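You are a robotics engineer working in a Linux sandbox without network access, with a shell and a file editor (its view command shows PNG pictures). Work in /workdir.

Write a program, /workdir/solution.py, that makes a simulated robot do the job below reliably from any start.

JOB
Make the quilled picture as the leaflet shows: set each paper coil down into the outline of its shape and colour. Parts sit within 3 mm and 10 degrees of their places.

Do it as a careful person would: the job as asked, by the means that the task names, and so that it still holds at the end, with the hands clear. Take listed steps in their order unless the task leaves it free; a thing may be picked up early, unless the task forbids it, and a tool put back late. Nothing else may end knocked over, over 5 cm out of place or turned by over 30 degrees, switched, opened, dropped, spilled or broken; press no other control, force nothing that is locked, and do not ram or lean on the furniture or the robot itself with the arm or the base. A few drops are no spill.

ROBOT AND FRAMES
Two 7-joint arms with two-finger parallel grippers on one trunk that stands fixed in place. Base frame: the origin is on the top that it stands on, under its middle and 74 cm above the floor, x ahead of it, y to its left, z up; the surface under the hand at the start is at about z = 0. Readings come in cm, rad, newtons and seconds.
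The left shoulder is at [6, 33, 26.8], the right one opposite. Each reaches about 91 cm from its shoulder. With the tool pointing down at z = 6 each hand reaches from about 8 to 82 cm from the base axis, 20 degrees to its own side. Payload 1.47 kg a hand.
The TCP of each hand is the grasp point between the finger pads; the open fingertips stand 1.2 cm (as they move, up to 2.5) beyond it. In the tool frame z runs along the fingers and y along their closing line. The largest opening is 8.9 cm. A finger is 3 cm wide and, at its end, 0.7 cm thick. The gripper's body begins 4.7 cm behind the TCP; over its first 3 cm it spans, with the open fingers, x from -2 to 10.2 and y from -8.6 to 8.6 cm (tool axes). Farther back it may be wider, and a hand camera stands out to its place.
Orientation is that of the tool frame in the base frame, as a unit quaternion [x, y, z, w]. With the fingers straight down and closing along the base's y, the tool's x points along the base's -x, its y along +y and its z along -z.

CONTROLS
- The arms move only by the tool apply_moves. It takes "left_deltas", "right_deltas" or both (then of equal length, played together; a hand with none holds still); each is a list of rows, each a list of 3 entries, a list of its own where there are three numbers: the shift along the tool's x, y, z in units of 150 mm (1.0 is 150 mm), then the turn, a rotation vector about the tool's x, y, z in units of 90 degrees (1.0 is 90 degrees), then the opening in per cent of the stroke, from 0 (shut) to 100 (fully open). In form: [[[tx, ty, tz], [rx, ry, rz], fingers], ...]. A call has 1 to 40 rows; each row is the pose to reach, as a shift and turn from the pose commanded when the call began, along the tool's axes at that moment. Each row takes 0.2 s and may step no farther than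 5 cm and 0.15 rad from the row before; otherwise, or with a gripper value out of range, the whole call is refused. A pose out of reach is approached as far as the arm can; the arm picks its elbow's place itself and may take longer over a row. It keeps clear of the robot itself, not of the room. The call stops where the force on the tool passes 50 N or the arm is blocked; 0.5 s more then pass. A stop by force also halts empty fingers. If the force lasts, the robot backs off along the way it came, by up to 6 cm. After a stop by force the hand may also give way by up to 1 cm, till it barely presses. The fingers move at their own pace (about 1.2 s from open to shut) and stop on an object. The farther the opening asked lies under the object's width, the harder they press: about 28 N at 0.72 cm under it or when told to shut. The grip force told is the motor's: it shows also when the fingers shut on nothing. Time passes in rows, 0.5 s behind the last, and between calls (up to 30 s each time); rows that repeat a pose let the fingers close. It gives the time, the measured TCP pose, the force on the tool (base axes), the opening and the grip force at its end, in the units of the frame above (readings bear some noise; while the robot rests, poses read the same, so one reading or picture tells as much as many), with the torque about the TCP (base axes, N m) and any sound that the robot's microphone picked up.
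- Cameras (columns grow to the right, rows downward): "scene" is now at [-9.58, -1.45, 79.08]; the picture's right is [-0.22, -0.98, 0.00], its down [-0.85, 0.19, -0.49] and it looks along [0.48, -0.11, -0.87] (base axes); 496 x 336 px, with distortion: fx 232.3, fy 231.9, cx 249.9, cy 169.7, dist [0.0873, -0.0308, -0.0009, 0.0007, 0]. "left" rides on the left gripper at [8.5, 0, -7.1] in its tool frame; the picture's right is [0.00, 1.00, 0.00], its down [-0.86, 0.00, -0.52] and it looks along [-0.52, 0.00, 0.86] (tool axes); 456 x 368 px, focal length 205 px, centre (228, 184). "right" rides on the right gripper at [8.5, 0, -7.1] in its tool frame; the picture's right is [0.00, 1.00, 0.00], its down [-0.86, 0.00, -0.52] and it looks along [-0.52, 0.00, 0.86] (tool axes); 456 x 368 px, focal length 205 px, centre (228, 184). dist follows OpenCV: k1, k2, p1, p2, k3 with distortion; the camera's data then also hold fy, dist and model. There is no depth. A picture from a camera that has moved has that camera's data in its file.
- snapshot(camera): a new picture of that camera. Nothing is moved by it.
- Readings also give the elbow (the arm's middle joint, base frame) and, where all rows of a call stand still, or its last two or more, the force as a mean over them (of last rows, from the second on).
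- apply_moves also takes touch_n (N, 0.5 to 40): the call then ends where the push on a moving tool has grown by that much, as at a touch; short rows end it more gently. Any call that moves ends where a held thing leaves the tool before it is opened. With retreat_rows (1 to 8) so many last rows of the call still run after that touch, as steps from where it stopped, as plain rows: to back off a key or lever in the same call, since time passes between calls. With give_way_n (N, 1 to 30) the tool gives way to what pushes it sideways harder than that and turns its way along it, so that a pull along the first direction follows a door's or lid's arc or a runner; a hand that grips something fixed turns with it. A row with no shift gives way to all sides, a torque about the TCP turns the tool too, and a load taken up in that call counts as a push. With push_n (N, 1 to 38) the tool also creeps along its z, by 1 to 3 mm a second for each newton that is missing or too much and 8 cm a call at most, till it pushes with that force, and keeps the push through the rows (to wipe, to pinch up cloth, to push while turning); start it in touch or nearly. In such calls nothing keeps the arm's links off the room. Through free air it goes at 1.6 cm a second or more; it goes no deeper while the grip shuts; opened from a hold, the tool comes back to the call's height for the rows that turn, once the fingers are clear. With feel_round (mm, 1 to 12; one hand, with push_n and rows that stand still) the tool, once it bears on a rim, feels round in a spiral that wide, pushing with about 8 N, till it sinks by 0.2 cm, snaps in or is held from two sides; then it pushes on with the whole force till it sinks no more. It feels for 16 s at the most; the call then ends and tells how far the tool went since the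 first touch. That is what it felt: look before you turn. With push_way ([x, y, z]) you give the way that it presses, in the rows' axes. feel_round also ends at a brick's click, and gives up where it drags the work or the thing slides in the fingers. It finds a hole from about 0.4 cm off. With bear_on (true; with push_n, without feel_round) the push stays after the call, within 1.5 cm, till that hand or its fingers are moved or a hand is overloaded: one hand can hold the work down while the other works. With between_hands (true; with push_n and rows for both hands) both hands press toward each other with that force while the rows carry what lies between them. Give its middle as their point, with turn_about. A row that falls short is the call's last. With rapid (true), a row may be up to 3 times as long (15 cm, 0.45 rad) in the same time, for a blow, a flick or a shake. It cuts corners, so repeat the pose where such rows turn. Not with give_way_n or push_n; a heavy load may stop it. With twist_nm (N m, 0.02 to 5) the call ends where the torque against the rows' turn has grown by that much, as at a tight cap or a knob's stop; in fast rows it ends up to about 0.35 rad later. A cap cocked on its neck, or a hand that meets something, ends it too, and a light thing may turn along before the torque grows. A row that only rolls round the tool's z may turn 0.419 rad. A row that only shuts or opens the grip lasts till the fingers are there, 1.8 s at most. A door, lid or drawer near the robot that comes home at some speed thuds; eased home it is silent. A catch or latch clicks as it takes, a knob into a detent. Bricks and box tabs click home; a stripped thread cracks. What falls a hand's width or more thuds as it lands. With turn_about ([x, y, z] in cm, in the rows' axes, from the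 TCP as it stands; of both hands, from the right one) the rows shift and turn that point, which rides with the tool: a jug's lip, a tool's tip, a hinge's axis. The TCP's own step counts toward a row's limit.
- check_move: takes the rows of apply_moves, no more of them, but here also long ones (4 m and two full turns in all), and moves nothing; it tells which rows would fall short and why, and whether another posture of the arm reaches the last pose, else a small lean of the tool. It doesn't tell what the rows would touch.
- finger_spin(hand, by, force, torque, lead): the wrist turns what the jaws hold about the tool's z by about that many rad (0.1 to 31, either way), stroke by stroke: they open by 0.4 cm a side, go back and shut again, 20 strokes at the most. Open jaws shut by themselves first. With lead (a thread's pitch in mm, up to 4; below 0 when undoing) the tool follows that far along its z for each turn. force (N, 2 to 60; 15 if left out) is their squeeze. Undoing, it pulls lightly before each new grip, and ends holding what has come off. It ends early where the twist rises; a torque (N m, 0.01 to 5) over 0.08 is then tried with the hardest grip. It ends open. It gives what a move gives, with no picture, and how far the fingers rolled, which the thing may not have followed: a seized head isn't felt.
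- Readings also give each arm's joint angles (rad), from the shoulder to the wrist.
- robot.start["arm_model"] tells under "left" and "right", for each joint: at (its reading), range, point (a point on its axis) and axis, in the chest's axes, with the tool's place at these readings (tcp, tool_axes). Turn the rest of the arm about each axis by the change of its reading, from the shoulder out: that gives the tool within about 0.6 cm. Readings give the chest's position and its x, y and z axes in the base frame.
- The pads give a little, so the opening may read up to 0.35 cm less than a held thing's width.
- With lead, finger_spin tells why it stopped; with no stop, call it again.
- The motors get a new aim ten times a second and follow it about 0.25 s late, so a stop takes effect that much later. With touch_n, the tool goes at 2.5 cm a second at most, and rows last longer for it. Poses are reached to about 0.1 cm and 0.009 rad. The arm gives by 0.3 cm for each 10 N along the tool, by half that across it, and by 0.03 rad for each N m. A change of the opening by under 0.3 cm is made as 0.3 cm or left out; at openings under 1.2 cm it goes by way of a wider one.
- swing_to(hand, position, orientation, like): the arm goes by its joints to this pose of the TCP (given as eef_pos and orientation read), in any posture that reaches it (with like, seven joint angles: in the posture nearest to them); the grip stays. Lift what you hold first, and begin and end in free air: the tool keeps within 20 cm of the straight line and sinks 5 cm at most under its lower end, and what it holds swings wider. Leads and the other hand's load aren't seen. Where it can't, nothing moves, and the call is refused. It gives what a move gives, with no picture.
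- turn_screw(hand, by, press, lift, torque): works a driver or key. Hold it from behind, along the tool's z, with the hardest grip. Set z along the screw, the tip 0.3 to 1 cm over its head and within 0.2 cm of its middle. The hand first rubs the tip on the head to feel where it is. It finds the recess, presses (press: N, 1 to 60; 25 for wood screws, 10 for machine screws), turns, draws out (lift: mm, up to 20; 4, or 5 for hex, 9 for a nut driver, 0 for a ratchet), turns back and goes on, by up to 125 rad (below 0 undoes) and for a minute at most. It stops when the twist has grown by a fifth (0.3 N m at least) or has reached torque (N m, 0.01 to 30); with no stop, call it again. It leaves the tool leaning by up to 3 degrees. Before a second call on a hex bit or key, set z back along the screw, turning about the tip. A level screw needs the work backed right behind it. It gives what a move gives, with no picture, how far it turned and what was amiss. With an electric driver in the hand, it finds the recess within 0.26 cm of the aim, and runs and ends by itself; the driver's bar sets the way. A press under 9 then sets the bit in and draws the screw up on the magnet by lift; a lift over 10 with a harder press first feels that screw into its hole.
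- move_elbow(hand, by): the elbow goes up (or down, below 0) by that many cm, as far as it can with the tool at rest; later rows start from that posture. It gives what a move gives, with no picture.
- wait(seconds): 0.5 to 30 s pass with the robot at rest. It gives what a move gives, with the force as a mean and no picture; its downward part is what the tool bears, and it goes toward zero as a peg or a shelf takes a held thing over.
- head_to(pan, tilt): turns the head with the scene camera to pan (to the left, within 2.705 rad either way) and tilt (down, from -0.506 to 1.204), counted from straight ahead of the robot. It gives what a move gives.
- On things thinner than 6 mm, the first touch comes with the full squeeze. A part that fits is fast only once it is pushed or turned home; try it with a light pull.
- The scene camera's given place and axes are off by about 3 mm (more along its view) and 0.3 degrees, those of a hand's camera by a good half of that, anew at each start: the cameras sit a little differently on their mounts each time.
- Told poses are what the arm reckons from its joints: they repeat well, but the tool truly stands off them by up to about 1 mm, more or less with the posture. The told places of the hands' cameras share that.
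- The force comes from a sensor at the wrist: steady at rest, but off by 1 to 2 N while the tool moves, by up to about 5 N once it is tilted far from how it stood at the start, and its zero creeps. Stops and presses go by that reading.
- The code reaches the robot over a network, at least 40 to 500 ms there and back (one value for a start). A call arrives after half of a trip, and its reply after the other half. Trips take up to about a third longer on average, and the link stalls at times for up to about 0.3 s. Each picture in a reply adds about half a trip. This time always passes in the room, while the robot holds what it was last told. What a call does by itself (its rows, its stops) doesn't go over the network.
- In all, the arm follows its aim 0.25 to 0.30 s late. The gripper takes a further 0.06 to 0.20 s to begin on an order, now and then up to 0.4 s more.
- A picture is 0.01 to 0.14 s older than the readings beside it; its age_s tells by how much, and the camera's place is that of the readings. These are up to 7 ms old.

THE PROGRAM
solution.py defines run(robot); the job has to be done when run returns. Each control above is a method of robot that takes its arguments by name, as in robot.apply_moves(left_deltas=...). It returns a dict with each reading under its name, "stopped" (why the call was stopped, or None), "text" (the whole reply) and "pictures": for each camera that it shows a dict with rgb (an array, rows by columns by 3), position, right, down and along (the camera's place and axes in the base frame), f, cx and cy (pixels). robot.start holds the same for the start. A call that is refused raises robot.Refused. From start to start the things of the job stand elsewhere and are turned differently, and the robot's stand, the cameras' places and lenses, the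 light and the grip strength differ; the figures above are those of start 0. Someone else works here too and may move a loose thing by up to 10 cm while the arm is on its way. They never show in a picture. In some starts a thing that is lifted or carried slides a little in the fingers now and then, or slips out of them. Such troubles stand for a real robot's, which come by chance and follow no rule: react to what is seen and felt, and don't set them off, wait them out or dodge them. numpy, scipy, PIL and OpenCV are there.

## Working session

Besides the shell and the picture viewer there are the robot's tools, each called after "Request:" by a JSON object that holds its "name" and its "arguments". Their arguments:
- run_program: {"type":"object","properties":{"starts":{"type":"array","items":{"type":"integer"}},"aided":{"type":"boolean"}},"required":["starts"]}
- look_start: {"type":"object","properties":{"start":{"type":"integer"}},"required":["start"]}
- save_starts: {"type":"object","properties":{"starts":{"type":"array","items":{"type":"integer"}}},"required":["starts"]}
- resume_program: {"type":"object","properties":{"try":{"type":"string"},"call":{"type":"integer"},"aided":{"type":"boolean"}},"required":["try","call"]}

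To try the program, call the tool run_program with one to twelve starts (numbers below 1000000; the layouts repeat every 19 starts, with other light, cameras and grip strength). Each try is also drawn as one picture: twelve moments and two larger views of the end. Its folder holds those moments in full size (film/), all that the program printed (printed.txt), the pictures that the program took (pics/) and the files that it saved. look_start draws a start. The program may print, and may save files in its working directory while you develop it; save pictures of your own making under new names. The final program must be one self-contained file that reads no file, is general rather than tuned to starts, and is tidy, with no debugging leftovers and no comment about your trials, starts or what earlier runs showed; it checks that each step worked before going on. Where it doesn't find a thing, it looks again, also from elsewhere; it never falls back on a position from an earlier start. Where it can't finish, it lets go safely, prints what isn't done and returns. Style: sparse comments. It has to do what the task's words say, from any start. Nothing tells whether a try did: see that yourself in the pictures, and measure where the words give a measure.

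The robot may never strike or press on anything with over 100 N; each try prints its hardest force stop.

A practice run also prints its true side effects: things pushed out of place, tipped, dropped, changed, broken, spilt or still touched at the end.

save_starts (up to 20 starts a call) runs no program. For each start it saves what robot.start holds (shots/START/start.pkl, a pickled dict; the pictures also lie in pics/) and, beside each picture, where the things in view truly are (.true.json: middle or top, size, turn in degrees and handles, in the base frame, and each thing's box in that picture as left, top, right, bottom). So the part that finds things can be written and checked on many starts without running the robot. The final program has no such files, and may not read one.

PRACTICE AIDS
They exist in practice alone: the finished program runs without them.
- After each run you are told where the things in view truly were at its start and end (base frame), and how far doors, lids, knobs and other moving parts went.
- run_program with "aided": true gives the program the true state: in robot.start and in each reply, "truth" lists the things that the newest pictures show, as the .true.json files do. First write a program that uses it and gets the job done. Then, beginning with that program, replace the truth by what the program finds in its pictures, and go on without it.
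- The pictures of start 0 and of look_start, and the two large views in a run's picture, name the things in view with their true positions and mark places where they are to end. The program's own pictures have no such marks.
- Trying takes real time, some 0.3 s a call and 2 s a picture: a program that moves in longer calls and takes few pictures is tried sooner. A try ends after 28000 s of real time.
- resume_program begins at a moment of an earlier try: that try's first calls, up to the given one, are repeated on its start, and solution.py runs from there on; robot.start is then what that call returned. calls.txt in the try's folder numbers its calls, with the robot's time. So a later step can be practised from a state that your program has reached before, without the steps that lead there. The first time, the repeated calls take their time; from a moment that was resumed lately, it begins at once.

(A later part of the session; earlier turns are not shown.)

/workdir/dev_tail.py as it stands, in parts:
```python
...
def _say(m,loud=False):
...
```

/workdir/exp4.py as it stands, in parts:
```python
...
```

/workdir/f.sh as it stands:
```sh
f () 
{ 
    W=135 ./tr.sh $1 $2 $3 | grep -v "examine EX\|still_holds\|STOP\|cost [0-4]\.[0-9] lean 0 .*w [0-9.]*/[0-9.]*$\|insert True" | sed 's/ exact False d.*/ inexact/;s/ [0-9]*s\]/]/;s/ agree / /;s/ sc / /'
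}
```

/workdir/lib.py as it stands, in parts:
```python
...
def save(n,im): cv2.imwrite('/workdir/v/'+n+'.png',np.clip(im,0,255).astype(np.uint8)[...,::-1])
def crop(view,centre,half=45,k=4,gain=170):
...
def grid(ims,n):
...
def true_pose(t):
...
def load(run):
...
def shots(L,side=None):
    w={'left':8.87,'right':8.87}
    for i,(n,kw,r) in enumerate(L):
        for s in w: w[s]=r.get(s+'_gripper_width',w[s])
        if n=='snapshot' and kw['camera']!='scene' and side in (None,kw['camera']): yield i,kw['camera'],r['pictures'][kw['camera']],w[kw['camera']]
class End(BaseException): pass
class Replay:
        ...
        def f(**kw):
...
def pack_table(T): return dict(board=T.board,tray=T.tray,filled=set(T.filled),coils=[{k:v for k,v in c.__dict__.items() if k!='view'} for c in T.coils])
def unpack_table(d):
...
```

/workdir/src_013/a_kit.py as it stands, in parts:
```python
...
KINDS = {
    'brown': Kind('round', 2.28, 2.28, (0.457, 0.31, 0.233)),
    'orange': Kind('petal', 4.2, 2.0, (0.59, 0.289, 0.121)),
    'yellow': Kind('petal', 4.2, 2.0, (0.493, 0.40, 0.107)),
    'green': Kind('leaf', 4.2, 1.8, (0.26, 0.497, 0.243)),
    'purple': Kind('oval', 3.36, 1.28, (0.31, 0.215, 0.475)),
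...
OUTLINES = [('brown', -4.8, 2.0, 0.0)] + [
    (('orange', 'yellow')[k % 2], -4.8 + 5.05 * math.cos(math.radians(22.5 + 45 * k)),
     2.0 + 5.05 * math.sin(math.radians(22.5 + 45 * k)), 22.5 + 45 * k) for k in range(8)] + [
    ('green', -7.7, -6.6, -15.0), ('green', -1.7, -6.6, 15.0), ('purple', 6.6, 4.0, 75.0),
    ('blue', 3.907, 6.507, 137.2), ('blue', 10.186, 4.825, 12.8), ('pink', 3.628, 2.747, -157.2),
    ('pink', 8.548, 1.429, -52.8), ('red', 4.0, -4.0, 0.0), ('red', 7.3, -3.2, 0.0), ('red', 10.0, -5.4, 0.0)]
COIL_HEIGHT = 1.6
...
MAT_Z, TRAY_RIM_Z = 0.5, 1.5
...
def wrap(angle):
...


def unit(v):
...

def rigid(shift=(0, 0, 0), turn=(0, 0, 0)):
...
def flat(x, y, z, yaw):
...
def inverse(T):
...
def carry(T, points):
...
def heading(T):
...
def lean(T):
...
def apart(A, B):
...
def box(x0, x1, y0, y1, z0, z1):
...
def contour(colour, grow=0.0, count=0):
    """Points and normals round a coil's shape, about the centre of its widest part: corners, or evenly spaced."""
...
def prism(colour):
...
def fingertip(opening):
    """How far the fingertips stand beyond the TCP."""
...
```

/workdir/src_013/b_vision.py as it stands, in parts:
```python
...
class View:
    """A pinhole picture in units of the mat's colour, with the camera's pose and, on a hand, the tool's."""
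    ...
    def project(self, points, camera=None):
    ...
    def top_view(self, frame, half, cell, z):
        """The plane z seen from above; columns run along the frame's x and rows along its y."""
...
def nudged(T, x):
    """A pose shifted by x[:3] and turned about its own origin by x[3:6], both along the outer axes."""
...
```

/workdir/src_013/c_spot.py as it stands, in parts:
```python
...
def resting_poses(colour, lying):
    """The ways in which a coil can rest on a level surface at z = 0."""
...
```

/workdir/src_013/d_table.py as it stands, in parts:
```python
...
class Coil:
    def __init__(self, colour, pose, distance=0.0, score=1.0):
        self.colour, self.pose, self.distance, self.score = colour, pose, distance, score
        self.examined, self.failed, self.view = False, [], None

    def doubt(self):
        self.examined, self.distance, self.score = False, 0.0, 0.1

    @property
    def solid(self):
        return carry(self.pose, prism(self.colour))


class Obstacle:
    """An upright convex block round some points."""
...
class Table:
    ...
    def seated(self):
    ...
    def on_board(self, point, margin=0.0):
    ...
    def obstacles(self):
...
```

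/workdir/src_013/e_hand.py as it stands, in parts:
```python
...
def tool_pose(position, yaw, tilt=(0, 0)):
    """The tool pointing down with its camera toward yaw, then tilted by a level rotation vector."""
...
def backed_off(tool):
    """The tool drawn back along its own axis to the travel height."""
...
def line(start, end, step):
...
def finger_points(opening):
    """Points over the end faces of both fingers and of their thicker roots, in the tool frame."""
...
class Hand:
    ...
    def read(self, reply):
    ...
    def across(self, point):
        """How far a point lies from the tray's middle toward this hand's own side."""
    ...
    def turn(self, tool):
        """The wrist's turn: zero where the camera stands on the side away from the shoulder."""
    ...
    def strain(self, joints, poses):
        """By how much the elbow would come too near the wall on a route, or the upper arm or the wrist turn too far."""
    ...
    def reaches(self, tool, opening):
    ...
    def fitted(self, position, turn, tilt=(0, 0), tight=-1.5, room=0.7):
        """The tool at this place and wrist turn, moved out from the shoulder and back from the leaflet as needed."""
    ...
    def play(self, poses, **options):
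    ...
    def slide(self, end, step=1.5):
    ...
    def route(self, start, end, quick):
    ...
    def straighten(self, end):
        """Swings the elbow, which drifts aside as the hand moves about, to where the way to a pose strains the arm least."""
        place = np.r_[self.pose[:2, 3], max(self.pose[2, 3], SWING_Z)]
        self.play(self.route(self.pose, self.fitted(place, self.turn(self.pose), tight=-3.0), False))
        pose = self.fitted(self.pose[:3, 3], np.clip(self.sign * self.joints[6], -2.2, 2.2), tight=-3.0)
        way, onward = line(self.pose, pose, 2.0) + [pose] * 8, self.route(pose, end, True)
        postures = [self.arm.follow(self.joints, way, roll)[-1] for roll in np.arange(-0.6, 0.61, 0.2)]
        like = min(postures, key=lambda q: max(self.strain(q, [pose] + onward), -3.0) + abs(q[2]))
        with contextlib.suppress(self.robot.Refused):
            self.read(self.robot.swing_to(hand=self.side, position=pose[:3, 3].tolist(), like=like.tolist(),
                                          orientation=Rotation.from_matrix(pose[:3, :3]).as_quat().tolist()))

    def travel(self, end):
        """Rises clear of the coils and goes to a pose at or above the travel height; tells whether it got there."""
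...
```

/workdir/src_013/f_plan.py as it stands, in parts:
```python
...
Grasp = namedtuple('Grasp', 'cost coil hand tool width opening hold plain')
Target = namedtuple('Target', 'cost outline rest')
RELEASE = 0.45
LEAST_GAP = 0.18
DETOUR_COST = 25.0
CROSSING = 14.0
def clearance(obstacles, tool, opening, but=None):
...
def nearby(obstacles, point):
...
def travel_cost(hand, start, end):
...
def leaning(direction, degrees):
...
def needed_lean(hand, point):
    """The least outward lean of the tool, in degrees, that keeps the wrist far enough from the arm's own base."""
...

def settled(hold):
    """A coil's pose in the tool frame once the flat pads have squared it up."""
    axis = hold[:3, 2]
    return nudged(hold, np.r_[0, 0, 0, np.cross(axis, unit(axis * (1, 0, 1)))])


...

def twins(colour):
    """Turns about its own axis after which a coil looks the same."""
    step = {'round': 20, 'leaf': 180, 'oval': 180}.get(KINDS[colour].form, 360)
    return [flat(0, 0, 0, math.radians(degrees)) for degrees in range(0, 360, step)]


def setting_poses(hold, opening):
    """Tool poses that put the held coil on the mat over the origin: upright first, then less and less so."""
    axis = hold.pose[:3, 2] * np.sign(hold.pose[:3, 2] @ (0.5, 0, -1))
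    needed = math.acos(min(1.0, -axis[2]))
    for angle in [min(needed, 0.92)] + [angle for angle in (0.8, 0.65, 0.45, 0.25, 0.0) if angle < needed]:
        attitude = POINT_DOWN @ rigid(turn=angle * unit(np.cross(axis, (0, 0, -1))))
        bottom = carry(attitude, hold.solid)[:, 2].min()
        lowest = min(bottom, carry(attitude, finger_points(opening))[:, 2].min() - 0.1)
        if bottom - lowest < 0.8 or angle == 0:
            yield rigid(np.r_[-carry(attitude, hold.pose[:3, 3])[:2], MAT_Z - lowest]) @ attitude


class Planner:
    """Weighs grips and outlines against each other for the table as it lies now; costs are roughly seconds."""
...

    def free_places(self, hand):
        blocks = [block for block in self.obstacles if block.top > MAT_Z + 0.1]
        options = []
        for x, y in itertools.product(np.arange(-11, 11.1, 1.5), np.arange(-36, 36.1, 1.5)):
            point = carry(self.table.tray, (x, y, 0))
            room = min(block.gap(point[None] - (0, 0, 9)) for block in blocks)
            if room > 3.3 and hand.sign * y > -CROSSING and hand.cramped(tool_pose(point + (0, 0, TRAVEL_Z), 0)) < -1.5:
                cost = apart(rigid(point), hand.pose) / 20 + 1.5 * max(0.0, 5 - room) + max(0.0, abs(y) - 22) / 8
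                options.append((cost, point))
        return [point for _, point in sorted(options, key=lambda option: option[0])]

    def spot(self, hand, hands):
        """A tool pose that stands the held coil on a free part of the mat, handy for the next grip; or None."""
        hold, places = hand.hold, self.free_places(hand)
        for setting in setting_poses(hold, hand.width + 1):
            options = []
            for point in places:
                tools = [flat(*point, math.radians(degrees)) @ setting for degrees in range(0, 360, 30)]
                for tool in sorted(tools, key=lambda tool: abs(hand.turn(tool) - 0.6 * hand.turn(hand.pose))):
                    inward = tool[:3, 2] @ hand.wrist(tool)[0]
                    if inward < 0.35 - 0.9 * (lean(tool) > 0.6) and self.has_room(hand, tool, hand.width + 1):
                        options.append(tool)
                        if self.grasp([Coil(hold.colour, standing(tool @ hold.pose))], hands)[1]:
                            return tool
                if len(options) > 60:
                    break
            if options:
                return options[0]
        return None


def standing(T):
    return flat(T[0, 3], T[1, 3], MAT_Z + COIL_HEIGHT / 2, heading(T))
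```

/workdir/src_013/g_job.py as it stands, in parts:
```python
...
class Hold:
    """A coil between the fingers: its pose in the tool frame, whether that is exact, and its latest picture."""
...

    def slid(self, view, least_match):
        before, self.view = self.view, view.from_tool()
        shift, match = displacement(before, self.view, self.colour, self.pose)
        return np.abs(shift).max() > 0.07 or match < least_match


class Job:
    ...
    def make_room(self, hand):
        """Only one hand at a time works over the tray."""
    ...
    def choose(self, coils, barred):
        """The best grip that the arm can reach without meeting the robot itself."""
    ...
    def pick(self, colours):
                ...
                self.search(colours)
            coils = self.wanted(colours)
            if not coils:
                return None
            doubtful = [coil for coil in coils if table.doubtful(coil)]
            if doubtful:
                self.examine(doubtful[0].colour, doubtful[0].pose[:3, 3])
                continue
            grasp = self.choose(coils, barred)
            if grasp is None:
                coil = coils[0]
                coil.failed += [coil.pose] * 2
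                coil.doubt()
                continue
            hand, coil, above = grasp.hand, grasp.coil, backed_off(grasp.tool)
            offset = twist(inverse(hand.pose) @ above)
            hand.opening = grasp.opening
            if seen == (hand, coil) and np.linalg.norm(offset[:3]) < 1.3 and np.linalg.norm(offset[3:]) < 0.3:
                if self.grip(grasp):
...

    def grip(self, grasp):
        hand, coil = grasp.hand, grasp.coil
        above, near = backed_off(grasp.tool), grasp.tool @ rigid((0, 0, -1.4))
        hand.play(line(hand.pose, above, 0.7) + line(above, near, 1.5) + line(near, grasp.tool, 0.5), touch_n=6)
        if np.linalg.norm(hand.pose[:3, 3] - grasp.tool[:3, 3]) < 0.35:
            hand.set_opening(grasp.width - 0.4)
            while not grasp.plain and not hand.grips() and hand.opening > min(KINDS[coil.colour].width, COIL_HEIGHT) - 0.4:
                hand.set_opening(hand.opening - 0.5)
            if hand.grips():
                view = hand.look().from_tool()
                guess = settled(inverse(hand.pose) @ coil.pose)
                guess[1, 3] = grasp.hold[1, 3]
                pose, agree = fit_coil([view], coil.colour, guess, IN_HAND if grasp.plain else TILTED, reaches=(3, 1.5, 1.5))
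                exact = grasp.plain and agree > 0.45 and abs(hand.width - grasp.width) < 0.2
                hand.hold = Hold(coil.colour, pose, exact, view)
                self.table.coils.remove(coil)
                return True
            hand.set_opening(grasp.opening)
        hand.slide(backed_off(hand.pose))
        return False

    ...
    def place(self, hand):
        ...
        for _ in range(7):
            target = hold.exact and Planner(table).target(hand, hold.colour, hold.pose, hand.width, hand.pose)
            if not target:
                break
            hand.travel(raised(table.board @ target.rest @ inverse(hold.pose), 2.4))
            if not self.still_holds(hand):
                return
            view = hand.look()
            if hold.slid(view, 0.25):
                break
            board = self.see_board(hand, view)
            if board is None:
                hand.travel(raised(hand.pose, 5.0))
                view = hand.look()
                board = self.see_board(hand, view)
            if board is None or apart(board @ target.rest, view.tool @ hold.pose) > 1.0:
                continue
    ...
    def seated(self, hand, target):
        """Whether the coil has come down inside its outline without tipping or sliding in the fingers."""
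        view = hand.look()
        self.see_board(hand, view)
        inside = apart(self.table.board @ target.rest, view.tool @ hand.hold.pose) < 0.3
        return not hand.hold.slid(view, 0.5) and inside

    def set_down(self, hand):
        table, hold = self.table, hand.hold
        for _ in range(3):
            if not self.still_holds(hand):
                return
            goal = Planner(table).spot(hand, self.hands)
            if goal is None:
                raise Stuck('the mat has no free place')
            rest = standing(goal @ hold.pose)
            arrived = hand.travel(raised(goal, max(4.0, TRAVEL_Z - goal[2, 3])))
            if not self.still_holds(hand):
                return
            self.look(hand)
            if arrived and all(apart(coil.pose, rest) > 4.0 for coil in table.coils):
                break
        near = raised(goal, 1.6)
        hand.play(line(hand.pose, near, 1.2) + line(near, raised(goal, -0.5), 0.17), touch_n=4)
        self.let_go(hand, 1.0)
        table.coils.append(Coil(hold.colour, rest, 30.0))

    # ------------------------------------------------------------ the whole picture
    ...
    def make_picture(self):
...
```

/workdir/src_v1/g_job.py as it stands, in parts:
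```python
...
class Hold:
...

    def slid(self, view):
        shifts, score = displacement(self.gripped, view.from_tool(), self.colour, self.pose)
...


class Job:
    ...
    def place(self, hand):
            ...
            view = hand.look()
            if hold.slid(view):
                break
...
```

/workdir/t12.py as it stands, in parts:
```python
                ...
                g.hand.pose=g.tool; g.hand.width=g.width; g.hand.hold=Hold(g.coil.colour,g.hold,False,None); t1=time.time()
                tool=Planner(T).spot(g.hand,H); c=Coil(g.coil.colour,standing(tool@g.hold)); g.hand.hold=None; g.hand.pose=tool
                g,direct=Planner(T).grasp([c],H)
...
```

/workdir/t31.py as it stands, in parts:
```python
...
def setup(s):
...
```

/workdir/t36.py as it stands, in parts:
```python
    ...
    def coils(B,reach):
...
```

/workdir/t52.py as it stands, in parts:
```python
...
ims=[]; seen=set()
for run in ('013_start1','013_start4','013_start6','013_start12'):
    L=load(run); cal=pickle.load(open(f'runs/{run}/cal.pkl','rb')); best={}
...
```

```bash
cd /workdir && cat > t53.py <<'E'
from lib import *
run='013_start4'; L=load(run); cal=pickle.load(open(f'runs/{run}/cal.pkl','rb')); ims={0:[],180:[]}; used=set()
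for i,s,p,w in shots(L):
    if i>830: break
    v=None
    for t in L[i][2].get('truth',[]) or []:
        if t['name'].startswith('orange') and t['tilt'] in (0,180) and np.linalg.norm(np.array(p['position'])-t['centre'])<13.2:
            v=v or View(p,*cal[s],w); T=true_pose(t)[1]; T[2,3]=t['centre'][2]
            top,seen=v.top_view(flat(*t['centre'],math.radians(t['yaw'])),(2.4,1.4),0.016,0.8)
            if seen[40:-40,20:-20].mean()>.97 and len(ims[t['tilt']])<6 and (t['tilt'],i//4) not in used:
                used.add((t['tilt'],i//4)); ims[t['tilt']].append(np.clip(top,0,9)[::-1]**.75*170); print(i,t['centre'],t['tilt'])
save('a',np.vstack([grid(ims[0],3),grid(ims[180],3)]))
E
python3 t53.py
```

```text
68 [26.6, -15.5, 1.3] 0
308 [26.0, -28.2, 1.3] 0
403 [24.7, -6.9, 3.5] 0
458 [24.7, -7.1, 3.5] 0
462 [24.7, -7.5, 3.5] 0
504 [24.6, -8.0, 3.5] 0
538 [30.1, 13.2, 2.9] 180
541 [30.1, 13.2, 2.9] 180
554 [30.1, 13.2, 2.9] 180
557 [30.1, 13.2, 2.9] 180
570 [30.1, 13.2, 2.9] 180
573 [30.1, 13.2, 2.9] 180
```

View /workdir/v/a.png

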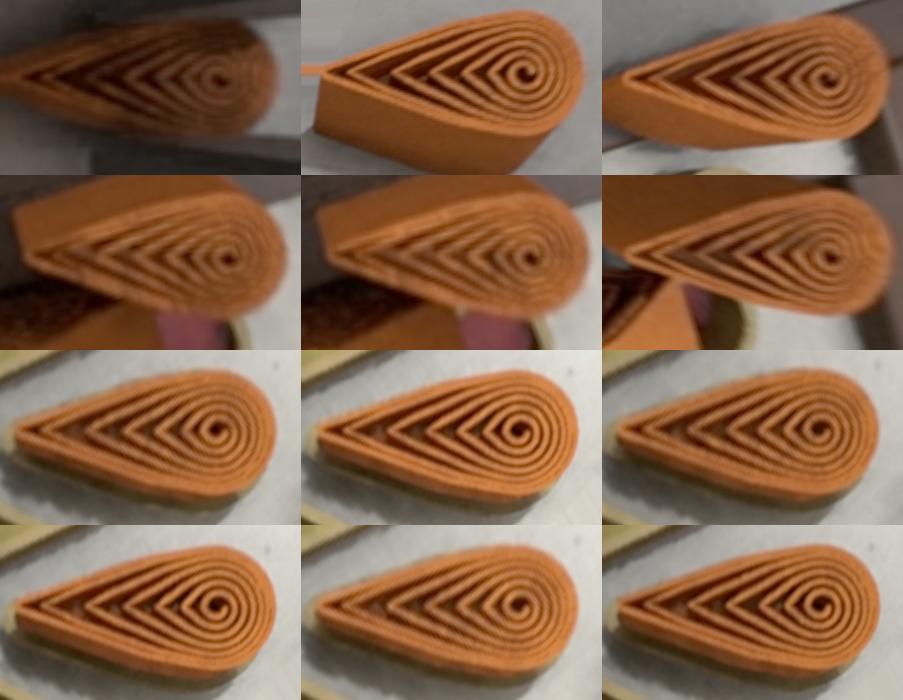

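```bash
cd /workdir && python3 - <<'E'
p='src/f_plan.py'; s=open(p).read()
a=s.index("def settled(hold):"); b=s.index("def twins(colour):")
s=s[:a]+'''def by_faces(hold):
    return abs(hold[1, 2]) > 0.72


def settled(hold):
    """A coil's pose in the tool frame once the flat pads have squared it up."""
    axis = hold[:3, 2]
    return nudged(hold, np.r_[0, 0, 0, np.cross(axis, unit(axis * ((0, 1, 0) if by_faces(hold) else (1, 0, 1))))])


def approaches(coil, hand):
    """Attitudes of the tool, at the coil's place, with their costs."""
    point = coil.pose[:3, 3]
    bearing, least = hand.bearing(point), needed_lean(hand, point)
    along = math.atan2(coil.pose[1, 2], coil.pose[0, 2]) + np.pi / 2 if coil.lying else heading(coil.pose)
    for extra in (0, 6, 12) if least else (0,):
        for degrees in range(0, 360, 15):
            askew = degrees % 180 != 0 and (coil.lying or KINDS[coil.colour].form != 'round')
            yield tool_pose(point, along + math.radians(degrees), leaning(bearing, least + extra)), 2 * askew + extra / 2


def contacts(coil, axes):
    """Where the jaws first meet a coil, in the tool's axes: on its walls or, if it is lying, on its faces."""
    rings = carry(inverse(axes), coil.solid).reshape(2, -1, 3)
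    points = np.array([ring[ring[:, 2].argmin()] for ring in rings]) if coil.lying else rings[1]
    return points[points[:, 1].argmin()], points[points[:, 1].argmax()]


def grasps(coil, hand):
    """Ways for the hand to take a coil by its upper part; in a plain grip the coil neither turns nor tips as the jaws shut."""
    shifts = {0: 0, 0.5: 0.6, -0.5: 0.6, 0.95: 2.5, -0.95: 2.5}
    depths = {0.8: 0, 0.42: 5} | ({0.25: 12} if coil.examined else {})
    for axes, cost in approaches(coil, hand):
        one, other = contacts(coil, axes)
        width = other[1] - one[1]
        turning = abs(other[0] - one[0]) > 0.2 * width
        plain = lean(axes) < 0.02 and not coil.examined and not turning
        roll = abs(axes[:3, 1] @ coil.pose[:3, 2])
        if coil.lying:
            roll = math.sqrt(max(0.0, 1 - roll ** 2))
        if roll > 0.72:
            continue
        cost += (15 if coil.examined else 40) * roll + 25 * turning + 4 * max(0.0, abs(hand.turn(axes)) - 2.2)
        cost += 8 * (width > max(KINDS[coil.colour].width, COIL_HEIGHT) + 0.4)
        for shift, depth, spare in itertools.product(shifts, depths, (1.1, 0.6)):
            centre = (one + other) / 2 + (shift, 0, 0)
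            centre[2] = max(one[2], other[2]) + depth - fingertip(width)
            tool = axes @ rigid(centre)
            repeats = sum(apart(tool, old) < 1 and abs(wrap(heading(tool) - heading(old))) < 0.4 for old in coil.failed)
            yield Grasp(cost + shifts[shift] + depths[depth] + 2.5 * (spare < 1) + 12 * repeats, coil, hand, tool, width,
                        width + spare + 2 * depth * roll, settled(inverse(tool) @ coil.pose), plain)


def topplings(coil):
    """Paths on which the narrowed fingers tip a lying coil over onto a face, each with the pose that it lands in."""
    floor, crest = coil.solid[:, 2].min(), np.mean([ring[ring[:, 2].argmax()] for ring in coil.solid.reshape(2, -1, 3)], 0)
    axis = math.atan2(coil.pose[1, 2], coil.pose[0, 2])
    for way, yaw in itertools.product((axis, axis + np.pi), (axis - np.pi / 2, axis + np.pi / 2)):
        edge = flat(crest[0], crest[1], floor, way) @ rigid((COIL_HEIGHT / 2, 0, 0))
        touch = np.array([-COIL_HEIGHT, 0, crest[2] - floor - 0.45])
        arc = [touch - (0.5, 0, 0)] + [carry(rigid((0.1, 0, 0), (0, angle, 0)), touch) for angle in np.linspace(0, 1.2, 7)]
        yield ([tool_pose(carry(edge, point + (-NARROW / 2 - 0.7, 0, fingertip(NARROW))), yaw) for point in arc],
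               edge @ rigid(turn=(0, np.pi / 2, 0)) @ inverse(edge) @ coil.pose)


'''+s[b:]
s=s.replace("RELEASE = 0.45\n","RELEASE, NARROW = 0.45, 1.3\n")
s=s.replace("    needed = math.acos(min(1.0, -axis[2]))\n","    needed = 0.0 if by_faces(hold.pose) else math.acos(min(1.0, -axis[2]))\n")
s=s.replace('''    def free_places(self, hand):''','''    def toppling(self, coil, hands):
        """A hand and a path that tip over a coil which lies flat on its side with room round it, or None."""
        if lean(coil.pose) < 1.4 or self.table.on_board(coil.pose[:3, 3]):
            return None
        blocks = [block for block in nearby(self.obstacles, coil.pose[:3, 3]) if block.owner is not coil]
        options = []
        for (path, landed), hand in itertools.product(topplings(coil), hands):
            room = min(block.gap(carry(landed, prism(coil.colour)) + (0, 0, 0.5)) for block in blocks)
            gap = min(clearance(blocks, tool, NARROW) for tool in path)
            if (min(room, gap) > 0.5 and hand.across(coil.pose[:3, 3]) > -CROSSING
                    and all(hand.reaches(tool, NARROW) for tool in (path[0], path[-1]))):
                options.append((3 * hand.parked + travel_cost(hand, hand.pose, path[0]), hand, path))
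        return min(options, key=lambda option: option[0])[1:] if options else None

    def free_places(self, hand):''')
s=s.replace('''                        if self.grasp([Coil(hold.colour, standing(tool @ hold.pose))], hands)[1]:
                            return tool
''','''                        coil = hold.put_down(tool)
                        if self.toppling(coil, hands) if coil.lying else self.grasp([coil], hands)[1]:
                            return tool
''')
s=s.replace('''        """A tool pose that stands the held coil on a free part of the mat, handy for the next grip; or None."""''','''        """A tool pose that puts the held coil on a free part of the mat, handy for what comes next; or None."""''')
s=s[:s.index("\n\ndef standing(T):")]
open(p,'w').write(s)

p='src/d_table.py'; s=open(p).read()
s=s.replace('''    @property
    def solid(self):''','''    @property
    def lying(self):
        return lean(self.pose) > 0.8

    @property
    def solid(self):''')
open(p,'w').write(s)

p='src/g_job.py'; s=open(p).read()
s=s.replace('''        return np.abs(shift).max() > 0.07 or match < least_match
''','''        return np.abs(shift).max() > 0.07 or match < 0.3

    def put_down(self, tool):
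        """The coil as it will rest on the mat when let go with the tool in this pose."""
        T = tool @ self.pose
        if by_faces(self.pose):
            return Coil(self.colour, T, 0.0, 0.1)
        return Coil(self.colour, flat(T[0, 3], T[1, 3], MAT_Z + COIL_HEIGHT / 2, heading(T)), 30.0)
''')
s=s.replace("def slid(self, view, least_match):","def slid(self, view):").replace("hold.slid(view, 0.25)","hold.slid(view)").replace("hold.slid(view, 0.5)","hold.slid(view)")
s=s.replace("            rest = standing(goal @ hold.pose)\n","            coil = hold.put_down(goal)\n")
s=s.replace("all(apart(coil.pose, rest) > 4.0 for coil in table.coils)","all(apart(other.pose, coil.pose) > 4.0 for other in table.coils)")
s=s.replace("        table.coils.append(Coil(hold.colour, rest, 30.0))\n","        table.coils.append(coil)\n")
s=s.replace('''            grasp = self.choose(coils, barred)
            if grasp is None:
                coil = coils[0]''','''            if any(self.topple(coil) for coil in coils if coil.lying and coil.examined):
                continue
            grasp = self.choose(coils, barred)
            if grasp is None:
                coil = coils[0]''')
s=s.replace('''    def grip(self, grasp):''','''    def topple(self, coil):
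        """Tips a lying coil over onto a face, if there is room for that; tells whether it tried."""
        plan = len(coil.failed) != 2 and Planner(self.table).toppling(coil, self.hands)
        if not plan:
            return False
        hand, path = plan
        self.make_room(hand)
        hand.opening = NARROW
        if hand.travel(backed_off(path[0])):
            hand.play(line(hand.pose, path[0], 0.8) + path, touch_n=6)
            hand.slide(backed_off(hand.pose))
        coil.failed.append(path[0])
        coil.doubt()
        return True

    def grip(self, grasp):''')
open(p,'w').write(s)

p='src/e_hand.py'; s=open(p).read()
s=s.replace('''        self.play(self.route(self.pose, self.fitted(place, self.turn(self.pose), tight=-3.0), False))
''','''        ways = [self.route(self.pose, self.fitted(place, self.turn(self.pose), tight=-out), False) for out in (3, 6, 9)]
        self.play(min(ways, key=lambda way: round(max(0.0, self.strain(self.joints, way)), 1)))
''')
open(p,'w').write(s)
E
sed -i 's/c=Coil(g.coil.colour,standing(tool@g.hold))/c=g.hand.hold.put_down(tool)/' t12.py; python3 t12.py 1 4 12 | cut -c1-330
cat > t54.py <<'E'
from lib import *
class Stop(BaseException): pass
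# clue search on the unfound yellow
run='013_start6'; L=load(run); cal=pickle.load(open(f'runs/{run}/cal.pkl','rb')); ims=[]
for i,s,p,w in shots(L):
    if 445<i<520:
        for t in L[i][2].get('truth',[]) or []:
            if t['name'].startswith('yellow') and abs(t['centre'][1]+13.9)<1.5 and len(ims)<8 and (d:=np.linalg.norm(np.array(p['position'])-t['centre']))<26:
                v=View(p,*cal[s],w); print(i,s,t['centre'],t['tilt'],round(d)); ims.append(crop(v,v.project(np.array(t['centre'])),40,3,130)[0])
save('a',grid(ims,4))
E
python3 t54.py; source f.sh; W=100 ./tr.sh 013_start6 385 520 | grep -i yellow
```

```text
1 3.5 RELAY green:l c5.3 w1.8+1.3 x0.0 lean8 turn-73 to [30. 28.] lean2 True 0.2s | RELAY blue:r c5.8 w2.1+1.2 x0.8 lean24 turn-12 to [ 26. -13.] lean24 True 0.2s
4 4.3 RELAY orange:r c4.2 w2.0+1.3 x0.0 lean6 turn-84 to [ 26. -17.] lean1 True 0.2s | RELAY green:l c17.2 w1.7+1.3 x0.6 lean18 turn-72 to [28. 26.] lean6 True 0.2s | RELAY blue:r c6.9 w2.1+1.3 x0.7 lean18 turn21 to [ 23. -16.] lean17 True 0.2s
12 4.2 RELAY orange:r c2.8 w2.0+1.2 x-0.0 lean4 turn93 to [ 20. -12.] lean0 True 0.2s | RELAY green:l c15.7 w4.2+1.2 x1.2 lean18 turn16 to [29. 28.] lean17 True 0.2s | RELAY blue:r c22.0 w3.3+1.2 x1.3 lean24 turn-21 to [ 21. -13.] lean23 True 0.3s
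452 right [37.8, -13.9, 2.2] 31 25
[387 796s] grip True right yellow at [ 38.05 -34.16 1.3 ] sc 0.78 cost 0.6 lean 0 turn 103 w 2.00/2.
[389 803s] DROP yellow at [ 37.07 -25. 7.78]
[398 819s] locate yellow NONE
[398 819s] examine EXAMINE yellow [34.3 0.57 7.71]
[404 833s] grip True left yellow at [31.03 19.43 1.3 ] sc 0.88 cost 0.6 lean 0 turn 114 w 2.00/2.00
[408 843s] insert True yellow dz 0.01 at [34.38 0.66]
[417 856s] grip True left yellow at [45.14 19.49 1.3 ] sc 0.85 cost 0.9 lean 0 turn 131 w 2.00/2.00
[421 868s] insert True yellow dz 0.01 at [31.35 7.97]
[437 898s] search SEARCH ['yellow'] -> gr(40,21) pu(45,-26) bl(37,-21) pi(38,27) gr(24,28) re(24,20)
[443 910s] grip True right yellow at [ 37.72 -28.94 1.3 ] sc 0.87 cost 0.6 lean 0 turn -90 w 2.00/2.
[445 919s] DROP yellow at [ 38.13 -13.98 7.79]
[452 931s] locate yellow NONE
[452 931s] examine EXAMINE yellow [38.66 11. 7.73]
[454 934s] search SEARCH ['yellow'] -> gr(40,21) pu(45,-26) bl(37,-21) pi(38,27) gr(24,28) re(24,20)
[454 934s] choose NO GRASP yellow [ 38.7 -13.96 1.3 ]
[460 945s] locate yellow [ 38.63 -14.34 1.75] tilt 33 yaw -17 agree 0.75
[460 945s] examine EXAMINE yellow [ 38.7 -13.96 1.3 ]
[460 945s] choose NO GRASP yellow [ 38.63 -14.34 1.75]
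[466 956s] locate yellow [ 38.62 -14.34 1.72] tilt 32 yaw -16 agree 0.71
[466 956s] examine EXAMINE yellow [ 38.63 -14.34 1.75]
[466 956s] choose NO GRASP yellow [ 38.62 -14.34 1.72]
[509 1045s] locate yellow NONE
[509 1045s] examine EXAMINE yellow [34.51 7. 0. ]
[517 1061s] locate yellow NONE
[517 1061s] examine EXAMINE yellow [34.56 -5. 0. ]
[517 1061s] search SEARCH ['yellow'] -> gr(40,21) pu(45,-26) bl(37,-21) pi(38,27) gr(24,28) re(24,20
[517 1061s] choose NO GRASP yellow [ 39.02 -14.24 1.3 ]Traceback (most recent call last):
  File "/workdir/t54.py", line 9, in <module>
    v=View(p,*cal[s],w); print(i,s,t['centre'],t['tilt'],round(d)); ims.append(crop(v,v.project(np.array(t['centre'])),40,3,130)[0])
                                                                               ~~~~^^^^^^^^^^^^^^^^^^^^^^^^^^^^^^^^^^^^^^^^^^^^^
  File "/workdir/lib.py", line 7, in crop
    im=np.ascontiguousarray(np.clip(cv2.resize(np.clip(im,0,9)**0.75,None,fx=k,fy=k,interpolation=cv2.INTER_CUBIC)*gain,0,255).astype(np.uint8))
                                    ~~~~~~~~~~^^^^^^^^^^^^^^^^^^^^^^^^^^^^^^^^^^^^^^^^^^^^^^^^^^^^^^^^^^^^^^^^^^^^
cv2.error: OpenCV(4.12.0) /io/opencv/modules/imgproc/src/resize.cpp:4208: error: (-215:Assertion failed) !ssize.empty() in function 'resize'
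```

View /workdir/v/a.png

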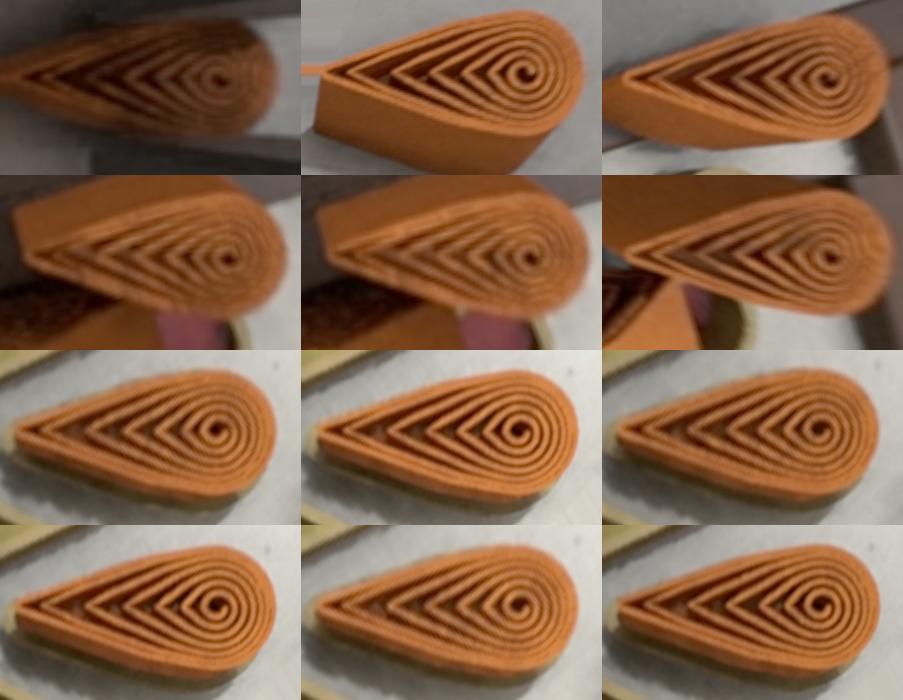

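```bash
cd /workdir && cat > t55.py <<'E'
from lib import *
out=[]; locs=[]
for run,stop in (('013_start1',430),('013_start12',340),('013_start6',700),('013_start4',530)):
    L=load(run); R=Replay(L,stop); j=Job(R); R.start=L[0][2]
    import types
    src=open('exp4.py').read().replace("_say(","(lambda m:0)(")
    g=dict(globals()); orig=Hand.travel; exec(src,g)
    def choose(coils,barred,f=j.choose):
        d=dict(run=run,k=R.k,table=pack_table(j.table),idx=[j.table.coils.index(c) for c in coils],start={k:v for k,v in L[0][2].items() if k!='pictures'}); r=f(coils,barred)
        if any(c.examined for c in coils): d['ok']=r is not None; out.append(d)
        return r
    j.choose=choose
    try: j.make_picture()
    except End as e: print(run,e,R.k,len(out))
    Hand.travel=orig; del L,R,j
pickle.dump(out,open('nog.pkl','wb'))
E
SRC=src_013 python3 t55.py
cat > t56.py <<'E'
from lib import *
class R: pass
seen=set()
for d in pickle.load(open('nog.pkl','rb')):
    T=unpack_table(d['table']); r=R(); r.start=d['start']; H=[Hand(r,x,T) for x in ('left','right')]
    for c in [T.coils[i] for i in d['idx']]:
        key=(d['run'],c.colour,tuple(c.pose[:2,3].round()))
        if not c.examined or key in seen: continue
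        seen.add(key); c.failed=[]; P=Planner(T); g,_=P.grasp([c],H); t=c.lying and P.toppling(c,H)
        print(d['run'][9:],d['k'],c.colour,c.pose[:3,3].round(1),round(math.degrees(lean(c.pose))),'TOPPLE' if t else '',g and f"cost {g.cost:.0f} w {g.width:.1f}/{g.opening:.1f} gap {min(clearance(P.obstacles,g.tool,o,c) for o in (g.width,g.opening)):.2f} faces {by_faces(g.hold)}")
E
python3 t56.py
```

```text
013_start1 stop 430 19
013_start12 stop 340 24
013_start6 stop 700 52
013_start4 stop 530 97
1 78 orange [31.7 -2.4  3.5] 13  cost 2 w 2.0/3.3 gap 1.26 faces False
1 123 orange [47.5 -8.3  1.5] 89  cost 3 w 1.6/2.7 gap 0.63 faces True
1 168 orange [47.1 -8.2  1.5] 89  cost 4 w 1.6/2.7 gap 0.57 faces True
1 205 yellow [35.1  6.   3.5] 14  cost 1 w 2.0/3.2 gap 0.86 faces False
1 254 yellow [33.9  2.7  2.8] 1  cost 5 w 2.0/3.1 gap 0.98 faces False
1 300 yellow [32.3 19.8  3.4] 2  cost 0 w 2.0/3.1 gap 1.43 faces False
1 324 yellow [32.1 14.8  3.5] 1  cost 1 w 2.0/3.1 gap 0.73 faces False
1 407 green [31.1 16.3  3.2] 88  cost 5 w 1.6/2.7 gap 0.21 faces True
12 175 yellow [33.  14.1  3.6] 17  cost 12 w 4.0/5.4 gap 0.32 faces False
12 323 green [36.4 22.4  1.5] 55  cost 11 w 1.3/3.3 gap 0.78 faces True
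6 91 orange [42.6 24.5  1.5] 89  cost 5 w 1.6/2.2 gap 0.21 faces True
6 100 orange [ 35.  -13.8   1.6] 90  cost 37 w 1.4/3.3 gap 0.67 faces True
6 116 orange [39.1 -2.1  3.4] 29  cost 12 w 1.8/3.3 gap 0.94 faces False
6 148 orange [ 24.9 -22.8   1.6] 90  cost 1 w 1.6/2.8 gap 2.13 faces True
6 168 orange [ 22.7 -21.3   1. ] 88  cost 1 w 1.6/2.8 gap 0.71 faces True
6 184 orange [ 24.2 -22.1   1.5] 90  cost 1 w 1.6/2.8 gap 1.94 faces True
6 239 orange [ 35.8 -15.1   1.3] 89  None
6 460 yellow [ 38.6 -14.3   1.7] 33  None
6 611 green [30.9 10.3  3.1] 89  cost 12 w 1.6/2.7 gap 0.30 faces True
4 85 orange [26.1 -4.   3.5] 71  cost 5 w 1.5/3.1 gap 1.38 faces True
4 99 orange [26.3 -4.5  3.2] 89  cost 0 w 1.6/2.7 gap 1.32 faces True
4 125 orange [26.6 -4.7  3.2] 89  cost 0 w 1.6/2.7 gap 1.34 faces True
4 203 orange [27.7 -4.8  3.2] 89  cost 0 w 1.6/2.7 gap 1.30 faces True
4 281 orange [28.6 -4.9  3.1] 90  cost 0 w 1.6/2.7 gap 1.26 faces True
4 325 orange [ 31.1 -16.4   1.6] 88  cost 12 w 1.6/2.7 gap 0.43 faces True
4 372 orange [24.3 -2.3  3.2] 21  cost 10 w 1.9/3.3 gap 0.99 faces False
4 468 orange [27.8 -5.7  3.2] 89  cost 0 w 1.6/2.7 gap 1.31 faces True
4 521 yellow [29.  -4.6  3.3] 73  None
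```

```bash
cd /workdir && cat > t57.py <<'E'
from lib import *
class R: pass
ims=[]
for d in pickle.load(open('nog.pkl','rb')):
    if (d['run'][9:],d['k']) not in (('6',239),('6',460),('4',521),('6',100)): continue
    T=unpack_table(d['table']); r=R(); r.start=d['start']; H=[Hand(r,x,T) for x in ('left','right')]
    c=min([T.coils[i] for i in d['idx'] if T.coils[i].examined],key=lambda c:c.pose[1,3]); c.failed=[]; P=Planner(T); bl=nearby(P.obstacles,c.pose[:3,3])
    G=[(min(clearance(bl,g.tool,o,c) for o in (g.width,g.opening)),g) for g in grasps(c,H[1])]; gap,g=max(G,key=lambda x:x[0])
    print(d['run'],d['k'],c.colour,len(G),round(gap,2),round(g.cost),[(x.colour,x.pose[:3,3].round(1),round(x.solid[:,2].max(),1),x.examined) for x in T.coils if apart(x.pose,c.pose)<5.5])
    im=np.full((300,300,3),255,np.uint8); px=lambda p:np.round((p[:,:2]-c.pose[:2,3])*25+150).astype(np.int32)
    for x in T.coils+T.seated(): cv2.polylines(im,[cv2.convexHull(px(x.solid))],True,(255,0,0) if x is c else (0,0,0))
    cv2.polylines(im,[px(carry(T.board,box(-13.4,13.4,-10.4,10.4,0,0)[:4]))],True,(0,150,0))
    for p in px(carry(g.tool,finger_points(g.opening))): cv2.circle(im,tuple(p),1,(0,0,255))
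    ims.append(im)
save('a',grid(ims,4))
E
python3 t57.py | sed 's/array//g;s/np.float64//g'
```

```text
013_start6 100 orange 420 0.68 52 [('orange', ([ 35. , -13.8,   1.6]), (2.7), True)]
013_start6 239 orange 420 -0.56 52 [('orange', ([ 35.8, -15.1,   1.3]), (2.6), True)]
013_start6 239 orange 420 -0.56 52 [('orange', ([ 35.8, -15.1,   1.3]), (2.6), True)]
013_start6 460 yellow 720 -0.31 22 [('orange', ([ 35. , -13.8,   1.7]), (2.7), True), ('yellow', ([ 38.6, -14.3,   1.7]), (4.0), True)]
013_start4 521 yellow 300 -0.24 39 [('orange', ([27.8, -6.2,  3.2]), (4.2), False), ('yellow', ([29. , -4.6,  3.3]), (4.5), True)]
```

View /workdir/v/a.png

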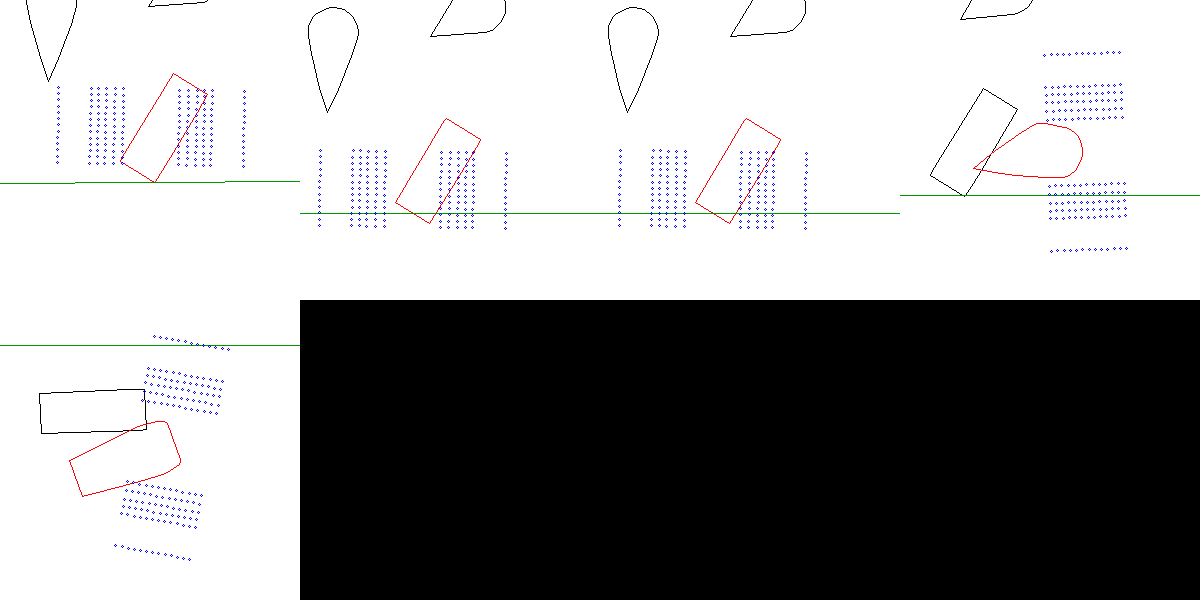

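```bash
cd /workdir && python3 - <<'E'
p='src/f_plan.py'; s=open(p).read()
a=s.index("def contacts(coil, axes):"); b=s.index("def topplings(coil):")
s=s[:a]+'''def grasps(coil, hand):
    """Ways for the hand to take a coil by its upper part: by its walls or, if it is lying, by its faces."""
    bottom, top = coil.solid.reshape(2, -1, 3)
    body = np.linspace(bottom, top, 9)
    shifts, depths = {0: 0, 0.5: 0.6, -0.5: 0.6, 0.95: 2.5, -0.95: 2.5}, {0.8: 0, 0.42: 5}
    if coil.examined:
        shifts, depths = shifts | {1.3: 8, -1.3: 8}, depths | {0.25: 12}
    if coil.lying:
        shifts, depths = shifts | {2.0: 10, -2.0: 10}, depths | {1.2: 2}
    for axes, cost in approaches(coil, hand):
        roll = abs(axes[:3, 1] @ coil.pose[:3, 2])
        roll = math.sqrt(max(0.0, 1 - roll ** 2)) if coil.lying else roll
        if roll > 0.72:
            continue
        rings = carry(inverse(axes), body)
        edge = np.array([ring[ring[:, 2].argmin()] for ring in rings[::8]]) if coil.lying else rings[-1]
        one, other = edge[edge[:, 1].argmin()], edge[edge[:, 1].argmax()]
        width = other[1] - one[1]
        turning = abs(other[0] - one[0]) > 0.2 * width
        plain = lean(axes) < 0.02 and not coil.examined and not turning
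        cost += (15 if coil.examined else 40) * roll + 25 * turning + 4 * max(0.0, abs(hand.turn(axes)) - 2.2)
        cost += 8 * (width > max(KINDS[coil.colour].width, COIL_HEIGHT) + 0.4)
        for shift, depth in itertools.product(shifts, depths):
            x, z = (one[0] + other[0]) / 2 + shift, max(one[2], other[2]) + depth
            between = rings[(rings[..., 2] < z + 0.1) & (np.abs(rings[..., 0] - x) < 1.7)]
            if len(between) < 6 or between[:, 2].min() > z - 0.2:
                continue
            span = np.r_[between[:, 1], one[1], other[1]]
            tool = axes @ rigid((x, (span.min() + span.max()) / 2, z - fingertip(width)))
            repeats = sum(apart(tool, old) < 1 and abs(wrap(heading(tool) - heading(old))) < 0.4 for old in coil.failed)
            hold = settled(inverse(tool) @ coil.pose)
            for spare, extra in ((1.1, 0), (0.6, 2.5)):
                yield Grasp(cost + shifts[shift] + depths[depth] + extra + 12 * repeats, coil, hand, tool, width,
                            np.ptp(span) + spare, hold, plain)


'''+s[b:]
open(p,'w').write(s)
p='src/g_job.py'; s=open(p).read()
s=s.replace('''            grasp = self.choose(coils, barred)
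            if grasp is None:
                coil = coils[0]''','''            neighbours = [other for other in table.coils if 0 < apart(other.pose, coils[0].pose) < 5]
            grasp = self.choose(coils, barred) or self.choose(neighbours, barred)
            if grasp is None:
                coil = coils[0]''')
open(p,'w').write(s)
E
python3 t56.py | grep -v "cost [0-9] "; python3 t12.py 1 4 12 | cut -c1-330
cat > t58.py <<'E'
from lib import *
from t31 import setup
import time
from scipy.spatial import ConvexHull
rng=np.random.default_rng(int(sys.argv[1])); res=Counter(); t0=time.time(); bad=[]
def dense(c): b,t=c.solid.reshape(2,-1,3); ring=carry(c.pose,contour(c.colour,0,60)[0]); return np.vstack([ring+c.pose[:3,2]*z for z in np.linspace(-.8,.8,5)])
for n in range(int(sys.argv[2])):
    s=rng.integers(19); T,H=setup(s); k=rng.integers(19)
    for i in range(k+1):
        c=next((c for c in T.coils if c.colour==OUTLINES[i][0]),None)
        if c: T.coils.remove(c)
        if i<k: T.filled.add(i)
    colour=OUTLINES[k][0]; blocks=T.obstacles()
    while True:
        p=carry(T.tray,(rng.uniform(-12,12),rng.uniform(-28,28),0)); lying=rng.random()<.6; z=(2.7 if rng.random()<.6 or not lying else 2.2) if T.on_board(p) else .5
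        P=resting_poses(colour,lying); c=Coil(colour,rigid(p+(0,0,z))@flat(0,0,0,rng.uniform(0,7))@P[0]); c.examined=lying or z>1
        if min(b.gap(dense(c)+(0,0,.02+.5*(z==2.2))) for b in blocks)>0: break
    T.coils.append(c); P=Planner(T); g,_=P.grasp([c],H); t=c.lying and P.toppling(c,H)
    kind=('lying' if lying else 'up')+(' board' if z>1 else ' mat')
    gap=g and min(clearance(P.obstacles,g.tool,o,c) for o in (g.width,g.opening))
    out='topple' if t else 'none' if g is None else 'tight' if gap<LEAST_GAP else 'hard' if g.cost>20 else 'ok'
    if out=='none': out+='+nb' if P.grasp([o for o in T.coils if 0<apart(o.pose,c.pose)<5],H)[0] else ''; bad.append((s,k,colour,kind,carry(inverse(T.board),c.pose[:3,3]).round(1)))
    if g and lying and not t:
        h=g.hand; T.coils.remove(c); h.pose=g.tool; h.width=g.width; h.hold=Hold(colour,g.hold,False,None); P=Planner(T); tool=P.spot(h,H)
        res['spot '+('none' if tool is None else 'ok' if P.toppling(h.hold.put_down(tool),H) else 'no topple')]+=1
    res[kind+' '+out]+=1
print(sorted(res.items()),bad,time.time()-t0)
E
(python3 t58.py 1 120 & python3 t58.py 2 120; wait) | sed 's/array//g;s/np.int64//g'
```

```text
12 175 yellow [33.  14.1  3.6] 17  cost 12 w 4.0/5.4 gap 0.32 faces False
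12 323 green [36.4 22.4  1.5] 55  cost 11 w 1.3/3.4 gap 0.42 faces True
6 91 orange [42.6 24.5  1.5] 89  cost 10 w 1.6/2.7 gap 0.73 faces True
6 100 orange [ 35.  -13.8   1.6] 90  cost 10 w 1.6/2.7 gap 0.63 faces True
6 116 orange [39.1 -2.1  3.4] 29  cost 12 w 1.8/3.6 gap 0.94 faces False
6 239 orange [ 35.8 -15.1   1.3] 89  cost 45 w 1.4/4.4 gap 0.45 faces True
6 460 yellow [ 38.6 -14.3   1.7] 33  cost 18 w 1.9/3.0 gap -0.17 faces False
6 611 green [30.9 10.3  3.1] 89  cost 13 w 1.6/2.2 gap 0.52 faces True
4 325 orange [ 31.1 -16.4   1.6] 88  cost 12 w 1.6/2.7 gap 0.43 faces True
4 372 orange [24.3 -2.3  3.2] 21  cost 10 w 1.9/3.4 gap 0.99 faces False
4 521 yellow [29.  -4.6  3.3] 73  cost 43 w 1.5/2.8 gap 0.49 faces True
1 3.3 RELAY green:l c5.3 w1.8+1.2 x0.0 lean8 turn-73 to [30. 28.] lean2 True 0.2s | RELAY blue:r c5.8 w2.1+1.2 x0.8 lean24 turn-12 to [ 26. -13.] lean24 True 0.2s
4 4.1 RELAY orange:r c4.2 w2.0+1.2 x0.0 lean6 turn-84 to [ 26. -17.] lean1 True 0.2s | RELAY green:l c17.2 w1.7+1.4 x0.6 lean18 turn-72 to [28. 26.] lean6 True 0.2s | RELAY blue:r c6.9 w2.1+1.2 x0.7 lean18 turn21 to [ 23. -16.] lean17 True 0.2s
12 4.0 RELAY orange:r c2.8 w2.0+1.2 x-0.0 lean4 turn93 to [ 20. -12.] lean0 True 0.2s | RELAY green:l c15.7 w4.2+1.2 x1.2 lean18 turn16 to [29. 28.] lean17 True 0.2s | RELAY blue:r c22.0 w3.3+1.2 x1.3 lean24 turn-21 to [ 21. -13.] lean23 True 0.3s
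[('lying board ok', 13), ('lying mat ok', 8), ('lying mat topple', 22), ('spot ok', 21), ('up board ok', 29), ('up mat hard', 1), ('up mat ok', 47)] [] 37.34106254577637
[('lying board ok', 8), ('lying mat ok', 10), ('lying mat topple', 15), ('spot ok', 18), ('up board ok', 38), ('up mat hard', 1), ('up mat ok', 47), ('up mat tight', 1)] [] 41.19426727294922
```

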